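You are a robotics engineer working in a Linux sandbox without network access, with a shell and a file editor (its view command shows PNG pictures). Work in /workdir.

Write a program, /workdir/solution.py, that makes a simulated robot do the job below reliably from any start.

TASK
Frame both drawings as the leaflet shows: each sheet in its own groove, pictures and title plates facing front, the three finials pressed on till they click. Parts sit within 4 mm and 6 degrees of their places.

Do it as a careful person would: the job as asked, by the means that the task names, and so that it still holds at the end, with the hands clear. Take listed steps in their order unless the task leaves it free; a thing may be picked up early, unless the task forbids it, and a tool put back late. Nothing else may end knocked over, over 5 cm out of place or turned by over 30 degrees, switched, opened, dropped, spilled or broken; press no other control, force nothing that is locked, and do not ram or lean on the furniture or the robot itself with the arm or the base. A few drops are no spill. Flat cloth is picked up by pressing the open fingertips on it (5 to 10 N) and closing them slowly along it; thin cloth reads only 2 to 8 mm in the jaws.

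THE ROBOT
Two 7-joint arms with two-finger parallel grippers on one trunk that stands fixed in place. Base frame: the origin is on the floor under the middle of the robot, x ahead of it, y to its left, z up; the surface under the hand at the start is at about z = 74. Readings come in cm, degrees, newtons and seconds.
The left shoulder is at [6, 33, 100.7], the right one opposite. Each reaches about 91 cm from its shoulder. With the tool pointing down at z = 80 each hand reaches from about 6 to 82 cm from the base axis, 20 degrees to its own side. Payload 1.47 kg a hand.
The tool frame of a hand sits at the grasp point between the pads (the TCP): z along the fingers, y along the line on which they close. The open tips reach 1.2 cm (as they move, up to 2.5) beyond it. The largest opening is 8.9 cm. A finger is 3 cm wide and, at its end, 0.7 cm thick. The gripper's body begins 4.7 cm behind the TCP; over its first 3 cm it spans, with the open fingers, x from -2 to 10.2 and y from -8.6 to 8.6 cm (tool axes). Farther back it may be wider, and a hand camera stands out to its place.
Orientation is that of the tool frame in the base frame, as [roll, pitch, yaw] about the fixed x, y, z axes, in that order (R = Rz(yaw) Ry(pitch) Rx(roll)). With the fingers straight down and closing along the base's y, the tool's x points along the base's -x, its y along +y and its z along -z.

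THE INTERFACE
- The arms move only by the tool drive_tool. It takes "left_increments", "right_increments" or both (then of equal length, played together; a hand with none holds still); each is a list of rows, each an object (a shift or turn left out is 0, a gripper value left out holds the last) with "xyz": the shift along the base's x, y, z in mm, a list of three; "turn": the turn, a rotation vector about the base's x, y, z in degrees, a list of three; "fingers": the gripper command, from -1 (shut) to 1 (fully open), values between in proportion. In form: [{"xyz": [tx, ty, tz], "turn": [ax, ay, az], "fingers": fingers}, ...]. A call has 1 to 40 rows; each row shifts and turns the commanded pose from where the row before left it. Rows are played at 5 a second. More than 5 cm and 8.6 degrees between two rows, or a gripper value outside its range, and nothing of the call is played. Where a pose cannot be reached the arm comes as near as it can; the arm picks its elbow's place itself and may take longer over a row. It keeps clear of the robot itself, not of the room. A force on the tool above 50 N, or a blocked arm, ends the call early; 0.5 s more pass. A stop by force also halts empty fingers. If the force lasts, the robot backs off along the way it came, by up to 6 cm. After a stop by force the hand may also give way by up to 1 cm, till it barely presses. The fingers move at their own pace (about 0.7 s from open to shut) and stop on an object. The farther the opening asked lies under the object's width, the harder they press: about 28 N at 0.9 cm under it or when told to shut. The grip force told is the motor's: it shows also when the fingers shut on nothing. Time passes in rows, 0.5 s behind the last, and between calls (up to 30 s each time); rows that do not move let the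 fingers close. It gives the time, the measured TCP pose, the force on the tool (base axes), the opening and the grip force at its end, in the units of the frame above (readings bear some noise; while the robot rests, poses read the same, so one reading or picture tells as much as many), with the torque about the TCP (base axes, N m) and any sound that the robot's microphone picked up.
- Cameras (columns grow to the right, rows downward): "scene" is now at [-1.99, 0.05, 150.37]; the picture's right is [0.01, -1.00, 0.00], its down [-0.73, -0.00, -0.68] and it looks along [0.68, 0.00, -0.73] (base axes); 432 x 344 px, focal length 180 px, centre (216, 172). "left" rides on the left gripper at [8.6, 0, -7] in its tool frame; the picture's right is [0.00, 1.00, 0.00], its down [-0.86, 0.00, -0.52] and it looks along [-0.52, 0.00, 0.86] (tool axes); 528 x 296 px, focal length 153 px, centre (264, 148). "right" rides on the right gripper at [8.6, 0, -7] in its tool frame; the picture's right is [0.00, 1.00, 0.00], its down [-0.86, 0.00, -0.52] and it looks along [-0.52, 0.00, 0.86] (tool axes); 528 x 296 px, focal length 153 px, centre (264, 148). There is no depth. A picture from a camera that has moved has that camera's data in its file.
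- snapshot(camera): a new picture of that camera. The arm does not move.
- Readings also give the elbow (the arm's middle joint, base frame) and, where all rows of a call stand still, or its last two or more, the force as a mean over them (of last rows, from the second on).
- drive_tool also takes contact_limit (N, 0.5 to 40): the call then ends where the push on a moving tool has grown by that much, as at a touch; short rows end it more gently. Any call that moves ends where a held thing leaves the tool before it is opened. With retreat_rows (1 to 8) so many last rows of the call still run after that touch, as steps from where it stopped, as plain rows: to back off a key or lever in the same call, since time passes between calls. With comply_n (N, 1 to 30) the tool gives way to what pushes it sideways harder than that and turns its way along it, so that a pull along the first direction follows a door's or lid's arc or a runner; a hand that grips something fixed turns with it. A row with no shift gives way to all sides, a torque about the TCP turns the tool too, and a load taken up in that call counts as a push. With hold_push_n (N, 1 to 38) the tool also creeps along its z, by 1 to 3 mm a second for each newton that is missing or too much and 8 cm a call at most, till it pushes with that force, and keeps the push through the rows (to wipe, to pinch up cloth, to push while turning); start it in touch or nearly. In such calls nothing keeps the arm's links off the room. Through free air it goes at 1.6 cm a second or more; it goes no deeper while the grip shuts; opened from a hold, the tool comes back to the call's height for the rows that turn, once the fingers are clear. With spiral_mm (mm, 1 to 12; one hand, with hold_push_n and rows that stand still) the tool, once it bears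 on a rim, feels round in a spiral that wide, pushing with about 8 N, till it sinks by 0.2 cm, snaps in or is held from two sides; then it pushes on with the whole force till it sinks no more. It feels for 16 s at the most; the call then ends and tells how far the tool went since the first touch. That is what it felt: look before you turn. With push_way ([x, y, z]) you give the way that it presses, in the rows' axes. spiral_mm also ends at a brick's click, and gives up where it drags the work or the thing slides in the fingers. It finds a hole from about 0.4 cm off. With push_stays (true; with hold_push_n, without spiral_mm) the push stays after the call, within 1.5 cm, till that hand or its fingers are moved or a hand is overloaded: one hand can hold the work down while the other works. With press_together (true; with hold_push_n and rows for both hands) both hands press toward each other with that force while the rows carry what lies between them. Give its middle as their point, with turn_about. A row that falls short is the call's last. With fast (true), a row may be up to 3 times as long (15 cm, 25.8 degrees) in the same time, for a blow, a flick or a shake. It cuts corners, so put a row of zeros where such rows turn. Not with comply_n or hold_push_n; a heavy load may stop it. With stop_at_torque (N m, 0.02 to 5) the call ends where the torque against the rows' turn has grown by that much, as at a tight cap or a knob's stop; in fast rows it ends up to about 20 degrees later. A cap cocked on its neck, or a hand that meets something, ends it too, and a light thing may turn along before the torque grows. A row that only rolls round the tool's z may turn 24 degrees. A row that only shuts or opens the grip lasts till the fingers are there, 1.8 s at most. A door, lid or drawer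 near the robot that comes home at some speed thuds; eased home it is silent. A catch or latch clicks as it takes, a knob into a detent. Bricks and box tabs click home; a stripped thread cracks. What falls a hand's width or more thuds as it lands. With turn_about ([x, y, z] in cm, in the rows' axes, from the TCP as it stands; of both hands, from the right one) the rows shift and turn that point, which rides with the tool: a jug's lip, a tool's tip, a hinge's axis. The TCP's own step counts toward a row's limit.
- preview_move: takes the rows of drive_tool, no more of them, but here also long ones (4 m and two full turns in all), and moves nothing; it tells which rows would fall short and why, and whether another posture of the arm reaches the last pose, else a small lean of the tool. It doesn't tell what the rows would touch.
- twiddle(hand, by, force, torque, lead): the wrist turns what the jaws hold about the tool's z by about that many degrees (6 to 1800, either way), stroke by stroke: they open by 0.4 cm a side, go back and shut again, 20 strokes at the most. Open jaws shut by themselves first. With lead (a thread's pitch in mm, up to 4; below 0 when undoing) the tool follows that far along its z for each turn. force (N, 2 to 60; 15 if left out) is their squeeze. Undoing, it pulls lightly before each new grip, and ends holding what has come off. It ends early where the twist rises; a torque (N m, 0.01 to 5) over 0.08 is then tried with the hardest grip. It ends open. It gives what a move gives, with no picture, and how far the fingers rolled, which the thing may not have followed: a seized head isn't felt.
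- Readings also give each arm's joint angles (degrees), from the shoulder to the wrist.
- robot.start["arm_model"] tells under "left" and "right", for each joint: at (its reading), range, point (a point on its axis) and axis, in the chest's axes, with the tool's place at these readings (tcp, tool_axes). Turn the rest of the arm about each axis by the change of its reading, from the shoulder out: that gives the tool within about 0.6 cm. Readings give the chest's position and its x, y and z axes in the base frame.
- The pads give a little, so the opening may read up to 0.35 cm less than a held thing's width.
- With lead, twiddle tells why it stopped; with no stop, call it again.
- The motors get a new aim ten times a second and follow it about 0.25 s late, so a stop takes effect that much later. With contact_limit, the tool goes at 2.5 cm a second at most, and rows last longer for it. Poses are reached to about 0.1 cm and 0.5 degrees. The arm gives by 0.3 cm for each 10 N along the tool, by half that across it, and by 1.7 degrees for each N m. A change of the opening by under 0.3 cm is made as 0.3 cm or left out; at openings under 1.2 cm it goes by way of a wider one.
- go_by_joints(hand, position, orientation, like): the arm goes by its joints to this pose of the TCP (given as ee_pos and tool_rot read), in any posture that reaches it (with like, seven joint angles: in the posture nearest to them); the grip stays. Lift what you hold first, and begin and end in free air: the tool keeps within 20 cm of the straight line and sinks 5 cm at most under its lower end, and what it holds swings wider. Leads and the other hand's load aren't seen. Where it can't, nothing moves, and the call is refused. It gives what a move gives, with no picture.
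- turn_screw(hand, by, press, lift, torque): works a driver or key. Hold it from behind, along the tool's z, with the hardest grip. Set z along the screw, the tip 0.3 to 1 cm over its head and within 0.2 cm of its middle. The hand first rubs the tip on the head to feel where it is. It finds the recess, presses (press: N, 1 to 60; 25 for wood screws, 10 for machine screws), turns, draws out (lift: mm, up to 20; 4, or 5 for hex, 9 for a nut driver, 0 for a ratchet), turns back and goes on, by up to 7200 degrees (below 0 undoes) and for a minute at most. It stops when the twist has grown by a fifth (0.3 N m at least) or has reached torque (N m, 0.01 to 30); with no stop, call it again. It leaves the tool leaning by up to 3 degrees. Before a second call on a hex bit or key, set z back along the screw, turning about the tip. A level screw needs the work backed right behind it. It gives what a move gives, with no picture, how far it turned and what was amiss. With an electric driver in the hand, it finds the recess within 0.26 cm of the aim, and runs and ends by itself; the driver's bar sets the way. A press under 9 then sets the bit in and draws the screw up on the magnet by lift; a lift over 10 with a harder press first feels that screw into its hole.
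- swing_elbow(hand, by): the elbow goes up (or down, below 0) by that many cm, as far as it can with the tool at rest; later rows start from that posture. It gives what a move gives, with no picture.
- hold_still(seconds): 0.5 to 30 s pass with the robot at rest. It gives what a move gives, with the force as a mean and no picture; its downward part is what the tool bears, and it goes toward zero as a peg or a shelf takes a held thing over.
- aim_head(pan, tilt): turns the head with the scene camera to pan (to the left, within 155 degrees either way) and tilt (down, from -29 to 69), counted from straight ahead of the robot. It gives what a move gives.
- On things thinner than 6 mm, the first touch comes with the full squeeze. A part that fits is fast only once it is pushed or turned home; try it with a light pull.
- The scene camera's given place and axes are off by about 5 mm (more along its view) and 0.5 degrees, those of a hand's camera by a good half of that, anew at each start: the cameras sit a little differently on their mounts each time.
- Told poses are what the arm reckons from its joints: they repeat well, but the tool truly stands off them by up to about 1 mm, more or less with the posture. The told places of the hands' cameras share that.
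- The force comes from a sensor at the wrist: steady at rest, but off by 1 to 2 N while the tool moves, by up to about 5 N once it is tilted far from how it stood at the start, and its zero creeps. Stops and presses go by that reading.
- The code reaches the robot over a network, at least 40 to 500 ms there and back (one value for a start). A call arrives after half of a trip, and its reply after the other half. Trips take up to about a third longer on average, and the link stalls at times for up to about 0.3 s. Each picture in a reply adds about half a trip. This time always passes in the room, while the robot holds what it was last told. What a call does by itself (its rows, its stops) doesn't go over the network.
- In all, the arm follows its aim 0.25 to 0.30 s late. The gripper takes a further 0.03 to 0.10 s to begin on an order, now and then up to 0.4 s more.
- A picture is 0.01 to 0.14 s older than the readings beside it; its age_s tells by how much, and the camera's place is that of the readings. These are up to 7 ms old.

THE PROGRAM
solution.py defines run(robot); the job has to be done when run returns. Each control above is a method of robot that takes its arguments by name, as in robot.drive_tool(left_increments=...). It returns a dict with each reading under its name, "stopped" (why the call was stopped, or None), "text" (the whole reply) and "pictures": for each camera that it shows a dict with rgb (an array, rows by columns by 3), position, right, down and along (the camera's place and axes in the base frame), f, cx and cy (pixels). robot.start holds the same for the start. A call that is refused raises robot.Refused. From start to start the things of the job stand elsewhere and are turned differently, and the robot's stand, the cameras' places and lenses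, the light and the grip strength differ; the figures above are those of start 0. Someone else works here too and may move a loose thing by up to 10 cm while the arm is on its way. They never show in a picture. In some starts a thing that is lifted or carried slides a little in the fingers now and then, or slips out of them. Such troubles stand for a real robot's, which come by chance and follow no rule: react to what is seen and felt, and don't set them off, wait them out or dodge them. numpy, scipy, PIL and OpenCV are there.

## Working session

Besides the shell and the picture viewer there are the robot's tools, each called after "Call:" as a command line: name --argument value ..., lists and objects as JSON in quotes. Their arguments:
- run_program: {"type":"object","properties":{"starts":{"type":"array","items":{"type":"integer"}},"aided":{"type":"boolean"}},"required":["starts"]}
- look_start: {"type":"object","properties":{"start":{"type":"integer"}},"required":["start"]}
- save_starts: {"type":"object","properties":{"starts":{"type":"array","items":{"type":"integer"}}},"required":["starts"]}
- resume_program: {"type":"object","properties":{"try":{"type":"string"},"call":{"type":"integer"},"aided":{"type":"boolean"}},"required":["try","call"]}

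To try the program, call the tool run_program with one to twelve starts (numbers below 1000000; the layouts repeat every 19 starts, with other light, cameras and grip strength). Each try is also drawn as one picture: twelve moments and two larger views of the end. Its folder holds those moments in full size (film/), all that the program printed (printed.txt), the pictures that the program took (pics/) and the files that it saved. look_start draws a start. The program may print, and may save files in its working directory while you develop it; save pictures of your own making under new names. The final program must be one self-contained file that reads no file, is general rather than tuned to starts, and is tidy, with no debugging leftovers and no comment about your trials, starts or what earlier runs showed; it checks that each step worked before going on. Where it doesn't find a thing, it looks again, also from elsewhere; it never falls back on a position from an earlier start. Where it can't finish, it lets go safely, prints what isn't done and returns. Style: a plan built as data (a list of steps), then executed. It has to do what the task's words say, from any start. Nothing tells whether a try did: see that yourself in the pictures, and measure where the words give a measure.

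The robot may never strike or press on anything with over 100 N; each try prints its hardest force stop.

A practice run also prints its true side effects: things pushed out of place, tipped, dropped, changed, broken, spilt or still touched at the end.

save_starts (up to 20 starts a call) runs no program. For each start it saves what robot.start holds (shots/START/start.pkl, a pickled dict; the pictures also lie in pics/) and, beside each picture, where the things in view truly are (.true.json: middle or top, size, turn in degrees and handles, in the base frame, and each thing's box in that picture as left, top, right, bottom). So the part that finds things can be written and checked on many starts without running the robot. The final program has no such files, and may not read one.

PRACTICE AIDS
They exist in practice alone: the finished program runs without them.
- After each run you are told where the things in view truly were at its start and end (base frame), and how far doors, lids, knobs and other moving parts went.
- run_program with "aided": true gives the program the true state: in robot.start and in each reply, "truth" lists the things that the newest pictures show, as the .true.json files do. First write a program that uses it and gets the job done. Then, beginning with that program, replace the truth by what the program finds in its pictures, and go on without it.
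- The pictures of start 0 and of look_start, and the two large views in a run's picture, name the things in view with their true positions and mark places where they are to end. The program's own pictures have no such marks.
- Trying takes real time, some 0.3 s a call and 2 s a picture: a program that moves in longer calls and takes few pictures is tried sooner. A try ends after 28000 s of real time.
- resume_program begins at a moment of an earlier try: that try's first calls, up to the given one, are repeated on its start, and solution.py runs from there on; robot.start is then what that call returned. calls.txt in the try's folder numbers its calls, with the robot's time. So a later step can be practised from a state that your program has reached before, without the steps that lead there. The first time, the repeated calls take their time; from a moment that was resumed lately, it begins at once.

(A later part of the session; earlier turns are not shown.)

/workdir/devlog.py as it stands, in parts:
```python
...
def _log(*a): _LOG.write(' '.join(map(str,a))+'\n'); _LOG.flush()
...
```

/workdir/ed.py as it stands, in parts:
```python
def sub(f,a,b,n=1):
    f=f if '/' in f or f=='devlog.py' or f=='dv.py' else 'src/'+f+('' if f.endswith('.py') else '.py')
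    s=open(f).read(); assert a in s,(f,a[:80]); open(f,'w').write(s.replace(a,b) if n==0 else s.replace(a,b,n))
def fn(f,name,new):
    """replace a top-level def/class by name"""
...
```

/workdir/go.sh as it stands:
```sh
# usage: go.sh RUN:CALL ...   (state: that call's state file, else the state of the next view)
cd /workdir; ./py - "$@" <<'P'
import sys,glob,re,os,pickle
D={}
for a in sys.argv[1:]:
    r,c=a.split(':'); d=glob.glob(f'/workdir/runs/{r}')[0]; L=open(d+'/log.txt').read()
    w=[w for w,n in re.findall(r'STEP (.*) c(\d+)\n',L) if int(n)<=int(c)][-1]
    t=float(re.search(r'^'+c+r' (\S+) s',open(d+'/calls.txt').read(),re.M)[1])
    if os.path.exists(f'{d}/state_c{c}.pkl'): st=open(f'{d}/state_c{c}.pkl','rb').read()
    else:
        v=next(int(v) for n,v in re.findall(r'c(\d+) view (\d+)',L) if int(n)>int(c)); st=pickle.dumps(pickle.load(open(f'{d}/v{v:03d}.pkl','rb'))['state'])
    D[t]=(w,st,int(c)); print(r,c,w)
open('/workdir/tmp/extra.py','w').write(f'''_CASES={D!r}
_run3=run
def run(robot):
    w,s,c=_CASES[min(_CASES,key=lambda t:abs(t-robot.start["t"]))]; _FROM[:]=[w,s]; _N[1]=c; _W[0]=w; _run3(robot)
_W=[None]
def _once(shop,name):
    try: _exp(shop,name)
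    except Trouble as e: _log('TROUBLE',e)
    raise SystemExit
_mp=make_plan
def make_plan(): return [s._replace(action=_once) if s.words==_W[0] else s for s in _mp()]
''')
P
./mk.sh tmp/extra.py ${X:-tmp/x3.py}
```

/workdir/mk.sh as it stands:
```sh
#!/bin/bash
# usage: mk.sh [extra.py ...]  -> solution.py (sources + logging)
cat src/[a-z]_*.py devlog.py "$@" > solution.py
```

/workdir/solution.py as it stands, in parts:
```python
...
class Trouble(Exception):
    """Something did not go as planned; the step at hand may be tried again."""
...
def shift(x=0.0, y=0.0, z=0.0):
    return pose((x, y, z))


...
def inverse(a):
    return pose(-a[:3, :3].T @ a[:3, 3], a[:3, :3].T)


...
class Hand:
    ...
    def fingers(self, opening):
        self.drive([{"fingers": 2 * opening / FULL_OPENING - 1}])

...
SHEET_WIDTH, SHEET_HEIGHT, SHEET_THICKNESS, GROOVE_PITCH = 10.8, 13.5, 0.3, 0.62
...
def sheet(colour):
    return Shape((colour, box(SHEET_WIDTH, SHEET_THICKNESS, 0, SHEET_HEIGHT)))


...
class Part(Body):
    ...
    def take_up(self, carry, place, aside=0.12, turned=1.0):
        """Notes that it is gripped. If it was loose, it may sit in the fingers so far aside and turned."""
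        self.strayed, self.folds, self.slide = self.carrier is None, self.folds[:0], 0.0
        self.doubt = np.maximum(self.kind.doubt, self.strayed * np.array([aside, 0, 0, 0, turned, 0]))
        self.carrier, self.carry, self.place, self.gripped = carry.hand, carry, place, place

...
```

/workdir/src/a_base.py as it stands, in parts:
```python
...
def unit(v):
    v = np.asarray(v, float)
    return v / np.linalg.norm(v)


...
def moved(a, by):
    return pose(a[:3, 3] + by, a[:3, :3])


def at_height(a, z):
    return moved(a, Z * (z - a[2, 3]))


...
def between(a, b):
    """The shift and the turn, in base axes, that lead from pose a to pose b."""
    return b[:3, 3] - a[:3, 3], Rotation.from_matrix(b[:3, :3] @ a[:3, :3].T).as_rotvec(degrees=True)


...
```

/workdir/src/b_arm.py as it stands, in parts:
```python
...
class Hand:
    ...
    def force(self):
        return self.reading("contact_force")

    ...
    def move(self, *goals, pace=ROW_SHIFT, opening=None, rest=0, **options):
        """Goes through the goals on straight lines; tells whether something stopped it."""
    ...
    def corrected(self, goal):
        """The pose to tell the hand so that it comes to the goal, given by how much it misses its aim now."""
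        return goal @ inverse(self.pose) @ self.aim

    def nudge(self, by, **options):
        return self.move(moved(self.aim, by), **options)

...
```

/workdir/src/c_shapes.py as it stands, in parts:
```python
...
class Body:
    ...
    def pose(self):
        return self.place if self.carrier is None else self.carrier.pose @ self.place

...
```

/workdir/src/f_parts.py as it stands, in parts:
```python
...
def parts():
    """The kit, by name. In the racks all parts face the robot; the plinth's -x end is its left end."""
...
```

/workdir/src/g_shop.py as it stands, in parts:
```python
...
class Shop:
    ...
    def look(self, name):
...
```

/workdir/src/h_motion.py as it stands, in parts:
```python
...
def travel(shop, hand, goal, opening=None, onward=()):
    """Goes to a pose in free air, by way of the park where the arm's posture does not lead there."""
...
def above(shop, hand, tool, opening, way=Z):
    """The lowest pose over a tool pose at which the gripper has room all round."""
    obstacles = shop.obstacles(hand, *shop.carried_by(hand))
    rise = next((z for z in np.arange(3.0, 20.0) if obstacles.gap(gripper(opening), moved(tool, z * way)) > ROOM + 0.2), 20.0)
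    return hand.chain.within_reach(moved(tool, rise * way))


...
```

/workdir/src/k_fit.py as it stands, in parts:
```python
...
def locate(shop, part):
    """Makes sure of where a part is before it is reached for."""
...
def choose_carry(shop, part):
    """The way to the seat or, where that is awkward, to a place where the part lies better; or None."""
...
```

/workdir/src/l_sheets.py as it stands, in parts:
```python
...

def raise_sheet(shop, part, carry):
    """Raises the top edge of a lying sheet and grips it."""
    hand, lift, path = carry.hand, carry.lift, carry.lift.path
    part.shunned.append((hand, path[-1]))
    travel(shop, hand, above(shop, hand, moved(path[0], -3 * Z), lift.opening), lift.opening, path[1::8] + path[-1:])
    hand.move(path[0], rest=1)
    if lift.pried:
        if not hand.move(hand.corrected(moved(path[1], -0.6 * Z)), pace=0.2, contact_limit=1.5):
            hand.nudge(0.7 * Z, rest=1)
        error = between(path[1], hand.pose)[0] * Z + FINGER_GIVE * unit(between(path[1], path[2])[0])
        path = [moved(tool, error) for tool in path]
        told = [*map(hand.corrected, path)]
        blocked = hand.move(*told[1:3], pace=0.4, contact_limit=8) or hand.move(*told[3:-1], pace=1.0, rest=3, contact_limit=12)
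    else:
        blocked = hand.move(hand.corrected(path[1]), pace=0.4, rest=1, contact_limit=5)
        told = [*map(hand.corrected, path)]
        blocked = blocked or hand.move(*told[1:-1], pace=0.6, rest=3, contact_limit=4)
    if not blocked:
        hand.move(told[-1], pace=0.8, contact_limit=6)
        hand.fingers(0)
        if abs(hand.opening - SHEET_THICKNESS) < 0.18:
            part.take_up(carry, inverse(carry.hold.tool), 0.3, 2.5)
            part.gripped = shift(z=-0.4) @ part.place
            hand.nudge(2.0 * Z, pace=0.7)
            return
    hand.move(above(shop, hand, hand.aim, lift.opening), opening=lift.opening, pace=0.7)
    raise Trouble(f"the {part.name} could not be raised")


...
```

```bash
cd /workdir; cat t/r7.py; ./py t/r7.py 2>&1 | cut -c1-200 | tail -40; cat tmp/x4.py; cat tmp/x3.py
```

```text
import re,glob,numpy as np
np.set_printoptions(precision=2,suppress=True,linewidth=200)
for d in sorted(glob.glob('/workdir/runs/0[3-9]*')):
    try: L=[l for l in open(d+'/log.txt').read().split('\n') if re.match(r'   c\d+ t',l)]
    except: continue
    P=[re.match(r'   c(\d+) t\S+ (\w+) (\w) n(\d+) (\[.*?\]) F (\[.*?\]) op (\S+) (.*)',l) for l in L]
    P=[(int(m[1]),m[3],int(m[4]),np.array(eval(m[5])),np.array(eval(m[6])),float(m[7]),m[8]) for m in P if m]
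    for i,p in enumerate(P):
        if 30<=p[2]<=40 and abs(p[5]-4)<0.1 and i>2 and abs(P[i-1][3][2]-76.55)<0.4 and p[3][2]>84:
            t,a=P[i-2],P[i-1]; u=(p[3]-a[3])*(1,1,0); u/=np.linalg.norm(u)
            ok=any(abs(q[5]-0.3)<0.18 for q in P[i+1:i+3])
            print(d[-11:],p[0],p[1],'OK ' if ok else 'BAD',f'touch z {t[3][2]:.2f} Fz {t[4][2]:.1f} {"stop" if t[6].strip() else "    "} then z {a[3][2]:.2f} Fpush {-(a[4]@u):.1f} Fz {a[4][2]:.1f} n{a[2]} {"stop" if a[6].strip() else ""} at',a[3][:2].round(),u[:2].round())
035_start26 165 r OK  touch z 76.47 Fz 0.6 stop then z 76.46 Fpush 2.6 Fz 0.2 n6  at [32. 24.] [1. 0.]
039_start47 675 l OK  touch z 76.42 Fz 0.5 stop then z 76.42 Fpush 1.9 Fz 0.1 n14  at [ 37. -28.] [ 1. -0.]
039_start47 710 r OK  touch z 76.41 Fz 0.2 stop then z 76.42 Fpush 1.9 Fz -0.2 n13  at [37. 26.] [ 1. -0.]
039_start51 557 l OK  touch z 76.45 Fz 0.4 stop then z 76.41 Fpush 3.8 Fz 1.9 n12  at [ 32. -28.] [ 1. -0.]
039_start51 595 l OK  touch z 76.45 Fz 0.2 stop then z 76.45 Fpush 2.0 Fz -0.3 n12  at [ 32. -25.] [ 1. -0.]
039_start51 661 r OK  touch z 76.39 Fz 0.9 stop then z 76.40 Fpush 2.2 Fz 0.0 n16  at [32. 28.] [ 1. -0.]
039_start53 652 r OK  touch z 76.40 Fz 1.5 stop then z 76.36 Fpush 1.8 Fz 1.1 n6  at [ 55. -62.] [-0.  1.]
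039_start58 175 r BAD touch z 76.46 Fz 0.6 stop then z 76.57 Fpush 1.2 Fz 1.8 n14  at [66. -9.] [-0. -1.]
039_start58 189 r OK  touch z 76.45 Fz 0.3 stop then z 76.47 Fpush 1.9 Fz -0.6 n5  at [66. -9.] [ 0. -1.]
039_start58 256 r OK  touch z 76.45 Fz 0.3 stop then z 76.55 Fpush 1.6 Fz -0.6 n11  at [69. -9.] [ 0. -1.]
041_start50 251 r OK  touch z 76.40 Fz 0.5 stop then z 76.46 Fpush 1.4 Fz -0.2 n5  at [ 55. -63.] [-0.  1.]
043_start53 327 r OK  touch z 76.37 Fz 1.2 stop then z 76.42 Fpush 1.7 Fz 0.6 n10  at [ 67. -62.] [-0.  1.]
044_start48 180 l BAD touch z 76.45 Fz 0.1 stop then z 76.64 Fpush 0.8 Fz 2.0 n10  at [ 37. -27.] [1. 0.]
044_start48 196 l OK  touch z 76.45 Fz -0.2 stop then z 76.46 Fpush 1.6 Fz -0.2 n5  at [ 37. -27.] [ 1. -0.]
045_start47 358 r BAD touch z 76.41 Fz 0.9 stop then z 76.47 Fpush 1.1 Fz 2.4 n12  at [64. -0.] [0. 1.]
045_start47 372 l BAD touch z 76.41 Fz 0.7 stop then z 76.53 Fpush 1.2 Fz 2.5 n10  at [64. -0.] [0. 1.]
045_start47 388 r BAD touch z 76.42 Fz 0.4 stop then z 76.56 Fpush 0.1 Fz 3.4 n7  at [64.  0.] [0. 1.]
046_start49 283 l OK  touch z 76.36 Fz 1.1 stop then z 76.41 Fpush 2.2 Fz 0.6 n12  at [68.  4.] [0. 1.]
049_start57 328 l OK  touch z 76.37 Fz 0.6 stop then z 76.39 Fpush 2.4 Fz 0.0 n13  at [ 37. -20.] [1. 0.]
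050_start65 416 r BAD touch z 76.50 Fz 0.7 stop then z 76.70 Fpush 1.9 Fz 2.7 n9  at [42. 16.] [ 1. -0.]
050_start65 433 r OK  touch z 76.50 Fz 0.7 stop then z 76.50 Fpush 3.0 Fz 0.6 n5  at [42. 16.] [ 1. -0.]
059_start75 262 l BAD touch z 76.48 Fz 0.9 stop then z 76.62 Fpush 1.0 Fz 2.6 n11  at [ 32. -28.] [ 1. -0.]
059_start75 283 l BAD touch z 76.51 Fz 0.5 stop then z 76.69 Fpush 1.1 Fz 2.7 n5  at [ 32. -28.] [ 1. -0.]
059_start75 304 l OK  touch z 76.49 Fz 0.1 stop then z 76.49 Fpush 2.5 Fz 0.6 n5  at [ 32. -28.] [ 1. -0.]
print=_log
def _exp(shop,name):
    part=shop.parts[name]; locate(shop,part); carry=choose_carry(shop,part); hand,lift,path=carry.hand,carry.lift,carry.lift.path
    travel(shop, hand, above(shop, hand, moved(path[0], -3 * Z), lift.opening), lift.opening, path[1::8] + path[-1:])
    u=unit(between(path[1],path[2])[0])
    for k,dz in enumerate((0,0,0.08,-0.1,0.14,0.0,0.08,-0.1,0.14)):
        p1=path[1] if k==0 else moved(path[2],-1.5*u)
        hand.move(moved(p1,2.5*Z),rest=1)
        hand.move(hand.corrected(moved(p1, -0.6 * Z)), pace=0.2, contact_limit=1.5)
        z=hand.pose[2,3]; o=[f'dz {dz} touch {z:.2f} F {hand.force[2]:.1f} aim {hand.aim[2,3]:.2f}']
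        if dz: hand.nudge(dz*Z,rest=1); o.append(f'-> {hand.pose[2,3]:.2f} F {hand.force[2]:.1f}')
        base=hand.corrected(at_height(path[2],hand.pose[2,3]))
        for s in (-1.0,-0.4,-0.1,0.15,0.35,0.5):
            hand.move(moved(base,s*u),pace=0.4); o.append(f'| {s}: z{hand.pose[2,3]-z:+.2f} P{-hand.force@u:.1f} Fz{hand.force[2]:.1f}')
        _log('EXP',*o)
        hand.move(moved(hand.aim,-1.5*u+0.5*Z))
print=_log
def _exp(shop,name):
    ok=_attempt(shop,Step('x','fit the '+name,press_finial if 'finial' in name else fit_part,(name,))); _log('RESULT',name,ok)
```

```bash
cd /workdir; awk '/ c385 /,/ c436 /' runs/050_start65/log.txt | cut -c1-150 | grep -v 'best_lift\|resembl\|best_way' | head -80
```

```text
   c385 t1045.1 drive r n12 [47.46, -54.04, 85.82] F [-0.3, 1.5, 0.3] op 8.88  
   c386 view 126 right
   c387 t1049.6 drive r n15 [53.09, -51.44, 84.77] F [-0.1, 1.5, 0.6] op 8.88  
   c388 view 127 right
 hunt right pane 0.57 [ 47.25 -51.09  74.2 ] up [-0.  1.  0.] [4.4s]
   c389 t1058.6 drive r n15 [47.38, -45.81, 84.74] F [-0.3, 1.5, 0.4] op 8.88  
   c390 view 128 right
 hunt right pane 0.59 [ 47.3  -51.12  74.25] up [ 0.  1. -0.] [5.7s]
   c391 t1074.2 drive r n39 [44.86, -51.54, 85.87] F [-0.2, 1.5, 0.7] op 8.88  
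   c392 view 129 right
 hunt right pane 0.57 [ 47.32 -51.12  74.27] up [ 0. -1.  0.] [8.6s]
   c393 t1086.3 drive r n8 [49.76, -50.28, 85.92] F [-0.5, 1.5, 0.3] op 8.88  
   c394 view 130 right
 hunt right pane 0.56 [ 47.32 -51.11  74.27] up [ 0.  1. -0.] [10.0s]
 inspect right pane True  [31.2s]
 choose_carry False [0.2s]
 best_slide right cost 75 press op 8.9 lean 25 by [11.88 72.79 -0.  ] [24.0s]
   c395 t1121.6 drive r n19 [44.29, -49.63, 79.0] F [-0.2, 1.6, 0.5] op 8.88  
   c396 t1125.0 drive r n17 [44.2, -49.38, 76.08] F [-0.3, 1.7, 1.0] op 8.88 stopped in row 13 (right hand): the force on  
   c397 t1134.0 drive r n40 [40.01, -33.94, 76.02] F [0.3, -0.3, 5.1] op 8.91  
   c398 t1142.8 drive r n40 [37.9, -15.14, 76.03] F [0.2, 0.0, 3.7] op 8.91  
   c399 t1151.8 drive r n40 [37.9, 4.53, 76.05] F [-0.6, -0.6, 6.3] op 8.91  
   c400 t1160.7 drive r n40 [44.02, 12.7, 76.09] F [-1.5, 1.4, 4.9] op 8.88  
   c401 t1164.0 drive r n12 [49.37, 12.19, 76.08] F [-1.6, 2.2, 4.7] op 8.88  
   c402 t1165.2 drive r n1 [49.47, 12.09, 77.35] F [-0.1, 1.6, 0.3] op 8.88  
   c403 t1166.3 drive r n1 [49.41, 12.07, 80.32] F [-0.2, 1.2, -0.1] op 8.88  
 drag [48.98 15.89 74.27] 180 [24.2s]
   c404 t1172.7 drive r n27 [34.04, -42.26, 109.82] F [-0.3, 1.3, 0.1] op 8.88  
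   c405 t1176.8 drive l n13 [48.99, 18.57, 86.03] F [0.5, 0.8, 0.4] op 8.88  
   c406 view 131 left
   c407 t1185.2 drive l n33 [46.59, 14.68, 86.03] F [0.7, 1.0, 0.4] op 8.88  
   c408 view 132 left
 hunt right pane 0.68 [49.66 15.82 74.16] up [-0.  1. -0.] [4.5s]
   c409 t1195.0 drive l n18 [51.99, 14.52, 86.0] F [0.5, 0.9, 0.6] op 8.88  
   c410 view 133 left
 hunt right pane 0.68 [49.68 15.81 74.15] up [-0.  1. -0.] [5.4s]
 inspect right pane True  [11.2s]
 choose_carry False [0.2s]
   c411 t1205.9 drive l n17 [33.99, 42.11, 110.0] F [0.6, 0.5, 0.6] op 8.88  
   c412 t1212.5 drive r n26 [38.88, 16.25, 78.96] F [-0.6, 1.5, 0.5] op 3.96  
   c413 t1213.8 drive r n2 [38.9, 16.22, 78.97] F [-0.6, 1.5, 0.5] op 3.99  
   c414 t1217.7 drive r n16 [38.82, 16.31, 76.5] F [-0.8, 1.5, 0.7] op 3.99 stopped in row 15 (right hand): the force on  
   c415 t1220.4 drive r n9 [42.18, 16.49, 76.7] F [-1.9, 1.9, 2.7] op 3.99  
   c416 t1229.0 drive r n36 [52.55, 16.44, 88.15] F [-0.6, 1.8, -0.1] op 3.99  
   c417 t1230.7 drive r n4 [53.58, 16.46, 87.5] F [-1.0, 1.5, 0.2] op 3.99  
   c418 t1232.2 drive r n1 [53.57, 16.45, 87.46] F [-0.8, 1.6, 0.1] op 0.0  
   c419 t1234.1 drive r n5 [53.57, 16.45, 90.49] F [-0.5, 1.8, 0.0] op 3.99  
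 REGAIN
   c420 t1240.0 drive r n25 [34.0, -41.97, 109.97] F [-0.4, 1.7, 0.4] op 3.99  
   c421 t1241.6 go_by r n0 [33.97, -42.02, 109.96] F [-0.5, 1.6, 0.2] op 3.99  
   c422 view 134 scene
 find_stand left rack True [71.88 23.04 75.8 ] -0.1 [0.9s]
 find_stand right rack True [ 71.91 -36.91  75.83] -0.3 [0.8s]
 find_stand plinth True [54.05 -7.07 76.41] -89.6 [0.4s]
   c423 t1247.7 drive l n13 [49.68, 18.45, 85.96] F [1.0, 0.7, 0.9] op 8.88  
   c424 view 135 left
   c425 t1256.1 drive l n33 [47.29, 14.55, 86.01] F [0.6, 0.9, 0.3] op 8.88  
   c426 view 136 left
 hunt right pane 0.71 [51.25 16.02 74.16] up [-0.  1. -0.] [4.5s]
 inspect right pane True  [5.4s]
 choose_carry False [0.2s]
   c427 t1266.1 drive l n17 [35.62, 38.78, 107.24] F [0.4, 0.5, 0.4] op 8.88  
   c428 t1272.0 go_by l n0 [34.05, 42.04, 110.02] F [0.8, 0.7, 0.4] op 8.88  
   c429 t1276.9 drive r n20 [40.27, 16.12, 79.04] F [-0.6, 1.6, -0.1] op 3.99  
   c430 t1278.2 drive r n2 [40.28, 16.1, 79.06] F [-0.6, 1.6, -0.1] op 3.99  
   c431 t1282.1 drive r n16 [40.3, 16.14, 76.5] F [-0.4, 1.8, 0.7] op 3.99 stopped in row 16 (right hand): the force on  
   c432 t1284.0 drive r n5 [42.09, 16.18, 76.5] F [-3.0, 1.5, 0.6] op 3.96  
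   c433 t1292.6 drive r n36 [52.58, 16.13, 88.21] F [-0.7, 1.6, -0.2] op 3.99  
   c434 t1294.3 drive r n4 [53.55, 16.21, 87.48] F [-0.7, 1.6, 0.0] op 3.99  
   c435 t1295.8 drive r n1 [53.56, 16.18, 87.46] F [-1.4, 1.2, 0.0] op 0.33  
   c436 t1297.4 drive r n3 [53.58, 16.12, 89.49] F [-0.2, 1.7, -0.8] op 0.26  
```

```bash
cd /workdir; cat > tmp/x4.py <<'E'
print=_log
def _exp(shop,name):
    part=shop.parts[name]; locate(shop,part); carry=choose_carry(shop,part); hand,lift,path=carry.hand,carry.lift,carry.lift.path
    travel(shop, hand, above(shop, hand, moved(path[0], -3 * Z), lift.opening), lift.opening, path[1::8] + path[-1:])
    u=unit(between(path[1],path[2])[0])
    for k,(dz,back) in enumerate(((0,0),(0,3.3),(0.08,3.3),(-0.1,3.3),(0.14,3.3),(0.0,1.5),(0.2,1.5),(-0.2,1.5))):
        p1=path[1] if k==0 else moved(path[2],-back*u)
        hand.move(moved(p1,2.5*Z),rest=1)
        hand.move(hand.corrected(moved(p1, -0.6 * Z)), pace=0.2, contact_limit=1.5)
        z=hand.pose[2,3]; o=[f'dz {dz} back {back} touch {z:.2f} F {hand.force[2]:.1f} aim {hand.aim[2,3]:.2f}']
        if dz: hand.nudge(dz*Z,rest=1); o.append(f'-> {hand.pose[2,3]:.2f} F {hand.force[2]:.1f}')
        base=hand.corrected(at_height(path[2],hand.pose[2,3]))
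        for s in (-1.0,-0.4,-0.1,0.15,0.35,0.55):
            hand.move(moved(base,s*u),pace=0.4); o.append(f'| {s}: z{hand.pose[2,3]-z:+.2f} P{-hand.force@u:.1f} Fz{hand.force[2]:.1f}')
        v=shop.look(hand.side); o.append(f'v{v.n}')
        _log('EXP',*o)
        hand.move(moved(hand.aim,-1.5*u+0.5*Z))
E
X=tmp/x4.py ./go.sh 050_start65:405
```

```text
050_start65 405 fit the right pane
```

Call:
resume_program --try "050_start65" --call 405

```text
start 65: the program ran to its end; ended at 1328 s after 97 calls; force stops 0; side effects: none; picture: runs/062_start65/film.png
truly, at the start (base frame, cm): frame plinth middle [68.9, -17.1, 75.2], turned -3.0 degrees; end post middle [74.0, 19.0, 82.9], turned -90.0 degrees; middle post middle [74.0, 13.2, 82.9], turned -90.0 degrees; end post middle [74.0, -33.0, 82.9], turned 90.0 degrees; glazing pane middle [70.5, 29.0, 81.1], turned -90.0 degrees; window mount middle [65.8, 29.0, 81.2], turned -90.0 degrees; pot study middle [61.5, 29.0, 81.1], turned -90.0 degrees; backing board middle [75.0, 29.0, 81.1], turned -90.0 degrees; gold title plate middle [61.5, 19.0, 76.4], turned -90.0 degrees; glazing pane middle [70.5, -43.0, 81.1], turned -90.0 degrees; window mount middle [65.8, -43.0, 81.2], turned -90.0 degrees; leaf study middle [61.5, -43.0, 81.1], turned -90.0 degrees; backing board middle [75.0, -43.0, 81.1], turned -90.0 degrees; silver title plate middle [61.5, -33.0, 76.4], turned -90.0 degrees; top rail middle [72.0, -27.1, 77.2], turned 0.0 degrees; finial middle [67.0, 19.0, 77.3], turned -90.0 degrees
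truly, at the end (base frame, cm): frame plinth middle [54.1, -7.1, 75.2], turned -89.0 degrees; end post middle [55.4, 5.1, 83.5], turned -89.0 degrees; middle post middle [55.6, -7.1, 83.5], turned -89.0 degrees; end post middle [55.7, -19.3, 83.5], turned 91.0 degrees; glazing pane middle [54.6, -0.9, 83.2], turned -89.0 degrees; window mount middle [55.2, -1.0, 83.2], turned -89.0 degrees; pot study middle [55.8, -1.0, 83.2], turned -89.0 degrees; backing board middle [56.4, -1.0, 83.2], turned -89.0 degrees; gold title plate middle [61.5, 19.0, 76.4], turned -90.0 degrees; glazing pane middle [51.5, 16.0, 74.1], turned 90.0 degrees; window mount middle [55.3, -13.2, 83.2], turned -89.0 degrees; leaf study middle [55.9, -13.3, 83.2], turned -89.0 degrees; top rail middle [72.0, -27.1, 77.2], turned 0.0 degrees; finial middle [67.0, 19.0, 77.3], turned -90.0 degrees; finial middle [67.1, 13.2, 77.3], turned -90.0 degrees; left frame board middle [72.0, 23.0, 75.2], turned -90.0 degrees
```

```bash
cd /workdir; grep 'EXP\|TROUBLE' runs/062_start65/log.txt; cat runs/062_start65/printed.txt | tail -5; cat dv.py | head -60
```

```text
EXP dz 0 back 0 touch 76.50 F 1.0 aim 76.51 | -1.0: z-0.03 P0.7 Fz0.2 | -0.4: z-0.01 P0.8 Fz0.4 | -0.1: z-0.01 P1.2 Fz0.1 | 0.15: z-0.02 P1.8 Fz0.5 | 0.35: z-0.03 P2.8 Fz0.4 | 0.55: z+0.05 P2.2 Fz3.6 v3
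EXP dz 0 back 3.3 touch 76.48 F 0.9 aim 76.49 | -1.0: z+0.01 P0.8 Fz0.5 | -0.4: z+0.00 P0.7 Fz0.5 | -0.1: z+0.00 P0.8 Fz0.4 | 0.15: z+0.01 P1.3 Fz0.4 | 0.35: z-0.02 P2.9 Fz0.4 | 0.55: z+0.01 P2.8 Fz0.2 v4
EXP dz 0.08 back 3.3 touch 76.47 F 0.9 aim 76.48 -> 76.57 F 0.5 | -1.0: z+0.07 P0.5 Fz0.4 | -0.4: z+0.07 P0.6 Fz0.3 | -0.1: z+0.11 P0.7 Fz0.3 | 0.15: z+0.10 P0.9 Fz0.7 | 0.35: z+0.23 P1.7 Fz2.8 | 0.55: z+0.17 P1.8 Fz2.5 v5
EXP dz -0.1 back 3.3 touch 76.47 F 0.7 aim 76.47 -> 76.47 F 2.6 | -1.0: z+0.01 P1.9 Fz3.0 | -0.4: z-0.01 P2.1 Fz3.2 | -0.1: z+0.00 P1.8 Fz2.9 | 0.15: z+0.00 P1.7 Fz2.6 | 0.35: z+0.00 P3.2 Fz3.1 | 0.55: z+0.00 P4.8 Fz4.1 v6
EXP dz 0.14 back 3.3 touch 76.47 F 0.7 aim 76.48 -> 76.58 F -0.1 | -1.0: z+0.08 P0.5 Fz0.3 | -0.4: z+0.12 P0.5 Fz0.1 | -0.1: z+0.09 P0.8 Fz0.2 | 0.15: z+0.19 P1.3 Fz1.4 | 0.35: z+0.26 P1.8 Fz2.2 | 0.55: z+0.22 P1.7 Fz2.1 v7
EXP dz 0.0 back 1.5 touch 76.46 F 0.6 aim 76.47 | -1.0: z+0.02 P0.9 Fz0.9 | -0.4: z+0.01 P0.4 Fz0.0 | -0.1: z+0.01 P0.4 Fz0.1 | 0.15: z+0.02 P0.9 Fz0.3 | 0.35: z+0.01 P2.4 Fz-0.2 | 0.55: z+0.13 P2.2 Fz3.4 v8
EXP dz 0.2 back 1.5 touch 76.49 F 0.5 aim 76.50 -> 76.68 F -0.1 | -1.0: z+0.17 P0.7 Fz0.0 | -0.4: z+0.21 P0.5 Fz0.2 | -0.1: z+0.18 P0.6 Fz0.3 | 0.15: z+0.18 P0.4 Fz0.1 | 0.35: z+0.22 P1.1 Fz1.4 | 0.55: z+0.22 P1.6 Fz2.2 v9
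EXP dz -0.2 back 1.5 touch 76.45 F 0.8 aim 76.46 -> 76.45 F 3.5 | -1.0: z+0.02 P2.2 Fz3.8 | -0.4: z+0.01 P2.2 Fz4.0 | -0.1: z+0.01 P2.1 Fz3.8 | 0.15: z+0.02 P2.2 Fz3.7 | 0.35: z+0.02 P2.8 Fz3.7 | 0.55: z+0.01 P4.2 Fz4.3 v10
# offline development helpers
import glob,pickle,json,sys,time
src=''.join(open(f).read() for f in sorted(glob.glob('/workdir/src/[a-z]_*.py')))
exec(compile(src,'all','exec'),globals())
from PIL import Image, ImageDraw
np.set_printoptions(precision=2,suppress=True,linewidth=200)
def rundir(s): return f'/workdir/runs/{"013" if s<10 else "014"}_start{s}'
def toolpose(last,side): return pose(last[side+'_ee_pos'],Rotation.from_euler('xyz',last[side+'_tool_rot'],degrees=True).as_matrix())
def loadview(f,cam):
    o=pickle.load(open(f,'rb')); last=o['last']
    scr=[Placed(gripper(last[s+'_opening']),toolpose(last,s)) for s in('left','right')]
    v=View(cam,o['pic'],scr); v.last=last; v.truth=o['truth']; v.file=f
    return v
def overlay(v,things,others=(),crop=None,sc=3,col='lime',at=None,label=None):
    l,t,r,b=crop or (0,0,*v.size)
    im=Image.fromarray(v.rgb.astype(np.uint8)).crop((l,t,r,b)).resize((int((r-l)*sc),int((b-t)*sc)),Image.BICUBIC); D=ImageDraw.Draw(im)
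    for th in things:
        p=v.probe([th],[x for x in things if x is not th]+list(others),2)
        if p is None: continue
        for px,n,ln in zip(p.pixels,p.normals,p.lengths):
            d=n[::-1]*(-1,1)*ln*2.2; a=(px-d-(l,t))*sc; e=(px+d-(l,t))*sc
            D.line([*a,*e],fill=col)
    if label: D.text((3,3),label,fill='red')
    return im
def side(ims,out='/workdir/tmp/m.png',cols=None):
    cols=cols or len(ims)
    w=max(i.width for i in ims);h=max(i.height for i in ims)
    W=Image.new('RGB',(cols*w,-(-len(ims)//cols)*h))
    for i,im in enumerate(ims): W.paste(im,((i%cols)*w,(i//cols)*h))
    W.save(out)
def truths(s):
    T={}
    for f in glob.glob(rundir(s)+'/*.pkl'):
        for t in pickle.load(open(f,'rb'))['truth']: T[(t['name'],tuple(t['centre']))]=t
    return list(T.values())
def true_rack(T,sign):
    t=[t for t in T if ('pot s' if sign>0 else 'leaf s') in t['name']][0]; b=[t for t in T if 'backing' in t['name'] and t['centre'][1]*sign>0][0]
    R=spin(Z,t['yaw']+90); return pose(np.array(t['centre'][:2]+[75.8])-apply(R,[-10.5,6*sign,0]),R[:3,:3])
def true_plinth(T):
    t=[t for t in T if 'plinth' in t['name']][0]; return pose(t['centre'][:2]+[76.4])@spin(Z,t['yaw'])
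def restore(sh,st):
    B={b.name:b for b in [sh.leaflet,sh.plinth,*sh.racks.values(),*sh.parts.values()]}; B.update(sh.hands); B['rail']=B['top rail']
    for n,(pl,car,ls,*gr) in st['bodies'].items():
        B[n].gripped,B[n].doubt=(gr+[None,None])[:2]; B[n].place=pl; B[n].carrier=B.get(car); B[n].last_seen=ls
    for n,(o,w) in st['cams'].items(): sh.cameras[n].offset=o; sh.cameras[n].white=w
    for n,p in st.get('pics',{}).items(): B[n].picture=p
    sh.cloth=[Placed(TUFT,p) for p in st.get('cloth',[])]
    for n,a in st['aims'].items(): sh.hands[n].aim=a
    if not sh.leaflet.known and all(b.known for b in sh.racks.values()): sh.leaflet.put(shift(max(b.middle[0] for b in sh.racks.values()) + 15.7, sh.midline, TABLE) @ spin(Y, 30) @ spin(Z, -90))
def rdir(r): return glob.glob(f'/workdir/runs/{r}')[0] if '_' in str(r) else glob.glob(f'/workdir/runs/{int(r):03d}_*')[0]
def replay(r,n,state=None):
    """shop as it was when view n was taken, and that view"""
    d=rdir(r); o=pickle.load(open(f'{d}/v{n:03d}.pkl','rb'))
    class Rb:
        start=pickle.load(open(f'{d}/start.pkl','rb'))
        class Refused(Exception): pass
        def preview_move(self,**k): return {}
        def snapshot(self,camera): return {'pictures':{camera:o['pic']}}
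    sh=Shop(Rb()); sh.link.last=dict(o['last']); restore(sh,o['state']); v=sh.look(o['cam']); v.truth=o['truth']; v.n=n
    if state is not None: restore(sh,pickle.load(open(f'{d}/state_c{state}.pkl','rb')))
```

```bash
cd /workdir; cp -r src old/src_062; cat ed.py | head -30; ./py - <<'E'
from ed import *
fn('src/l_sheets.py','raise_sheet','''def wedge(hand, path):
    """Sets the fingertip on the table and pushes the sheet against the rack; tries again where it rides up onto the sheet.
    Returns the poses to tell the hand from there on, or None."""
    for give in (0.3, 0.2, 0.35, 0.1):
        hand.move(path[0], rest=1)
        if not hand.move(hand.corrected(moved(path[1], -0.6 * Z)), pace=0.2, contact_limit=1.5):
            hand.nudge(0.7 * Z, rest=1)
        error = between(path[1], hand.pose)[0] * Z + give * unit(between(path[1], path[2])[0])
        told, borne = [hand.corrected(moved(tool, error)) for tool in path], hand.force[2]
        blocked = hand.move(*[moved(tool, -0.1 * Z) for tool in told[1:3]], told[2], pace=0.4, contact_limit=8)
        if not blocked and hand.force[2] < borne + 1.0:
            return None if hand.move(*told[3:-1], pace=1.0, rest=3, contact_limit=12) else told[-1]
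        hand.nudge(1.0 * Z)
    return None


def hook(hand, path):
    """Slips a finger under the sheet's edge and lifts that. Returns the pose to tell the hand for the grip, or None."""
    hand.move(path[0], rest=1)
    if hand.move(hand.corrected(path[1]), pace=0.4, rest=1, contact_limit=5):
        return None
    told = [*map(hand.corrected, path)]
    return None if hand.move(*told[1:-1], pace=0.6, rest=3, contact_limit=4) else told[-1]


def raise_sheet(shop, part, carry):
    """Raises the top edge of a lying sheet and grips it."""
    hand, lift, path = carry.hand, carry.lift, carry.lift.path
    part.shunned.append((hand, path[-1]))
    travel(shop, hand, above(shop, hand, moved(path[0], -3 * Z), lift.opening), lift.opening, path[1::8] + path[-1:])
    grip = (pry_up if lift.pried else hook_up)(hand, path)
    if grip is not None:
        hand.move(grip, pace=0.8, contact_limit=6)
        hand.fingers(0)
        if abs(hand.opening - SHEET_THICKNESS) < 0.18:
            part.take_up(carry, inverse(carry.hold.tool), 0.3, 2.5)
            part.gripped = shift(z=-0.4) @ part.place
            hand.nudge(2.0 * Z, pace=0.7)
            return
    hand.move(above(shop, hand, hand.aim, lift.opening), opening=lift.opening, pace=0.7)
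    raise Trouble(f"the {part.name} could not be raised")
''')
sub('src/l_sheets.py','''def wedge(hand, path):
    """Sets the fingertip on the table and pushes the sheet against the rack; tries again where it rides up onto the sheet.
    Returns the poses to tell the hand from there on, or None."""''','''def pry_up(hand, path):
    """Sets the fingertip on the table, pushes the sheet against the rack and lifts its edge; begins anew where the
    finger rides up onto the sheet. Returns the pose to tell the hand for the grip, or None."""''')
sub('src/l_sheets.py','def hook(hand, path):','def hook_up(hand, path):')
E
grep -n 'def pry_up' -A16 src/l_sheets.py; ./mk.sh; python3 -c "import ast;ast.parse(open('solution.py').read())"; python3 -m pyflakes solution.py 2>/dev/null | head
```

```text
def sub(f,a,b,n=1):
    f=f if '/' in f or f=='devlog.py' or f=='dv.py' else 'src/'+f+('' if f.endswith('.py') else '.py')
    s=open(f).read(); assert a in s,(f,a[:80]); open(f,'w').write(s.replace(a,b) if n==0 else s.replace(a,b,n))
def fn(f,name,new):
    """replace a top-level def/class by name"""
    import re
    f=f if f.startswith('src/') else 'src/'+f+('' if f.endswith('.py') else '.py'); s=open(f).read()
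    m=re.search(r'^(def|class) '+name+r'\b.*?(?=^\S|\Z)',s,re.S|re.M); assert m,(f,name)
    end=m.end()
    if s[end:end+1]==')': raise Exception('odd')
    open(f,'w').write((s[:m.start()]+(new.strip('\n')+'\n\n\n' if new else '')+s[end:]).rstrip('\n')+'\n')
99:def pry_up(hand, path):
100-    """Sets the fingertip on the table, pushes the sheet against the rack and lifts its edge; begins anew where the
101-    finger rides up onto the sheet. Returns the pose to tell the hand for the grip, or None."""
102-    for give in (0.3, 0.2, 0.35, 0.1):
103-        hand.move(path[0], rest=1)
104-        if not hand.move(hand.corrected(moved(path[1], -0.6 * Z)), pace=0.2, contact_limit=1.5):
105-            hand.nudge(0.7 * Z, rest=1)
106-        error = between(path[1], hand.pose)[0] * Z + give * unit(between(path[1], path[2])[0])
107-        told, borne = [hand.corrected(moved(tool, error)) for tool in path], hand.force[2]
108-        blocked = hand.move(*[moved(tool, -0.1 * Z) for tool in told[1:3]], told[2], pace=0.4, contact_limit=8)
109-        if not blocked and hand.force[2] < borne + 1.0:
110-            return None if hand.move(*told[3:-1], pace=1.0, rest=3, contact_limit=12) else told[-1]
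111-        hand.nudge(1.0 * Z)
112-    return None
113-
114-
115-def hook_up(hand, path):
```

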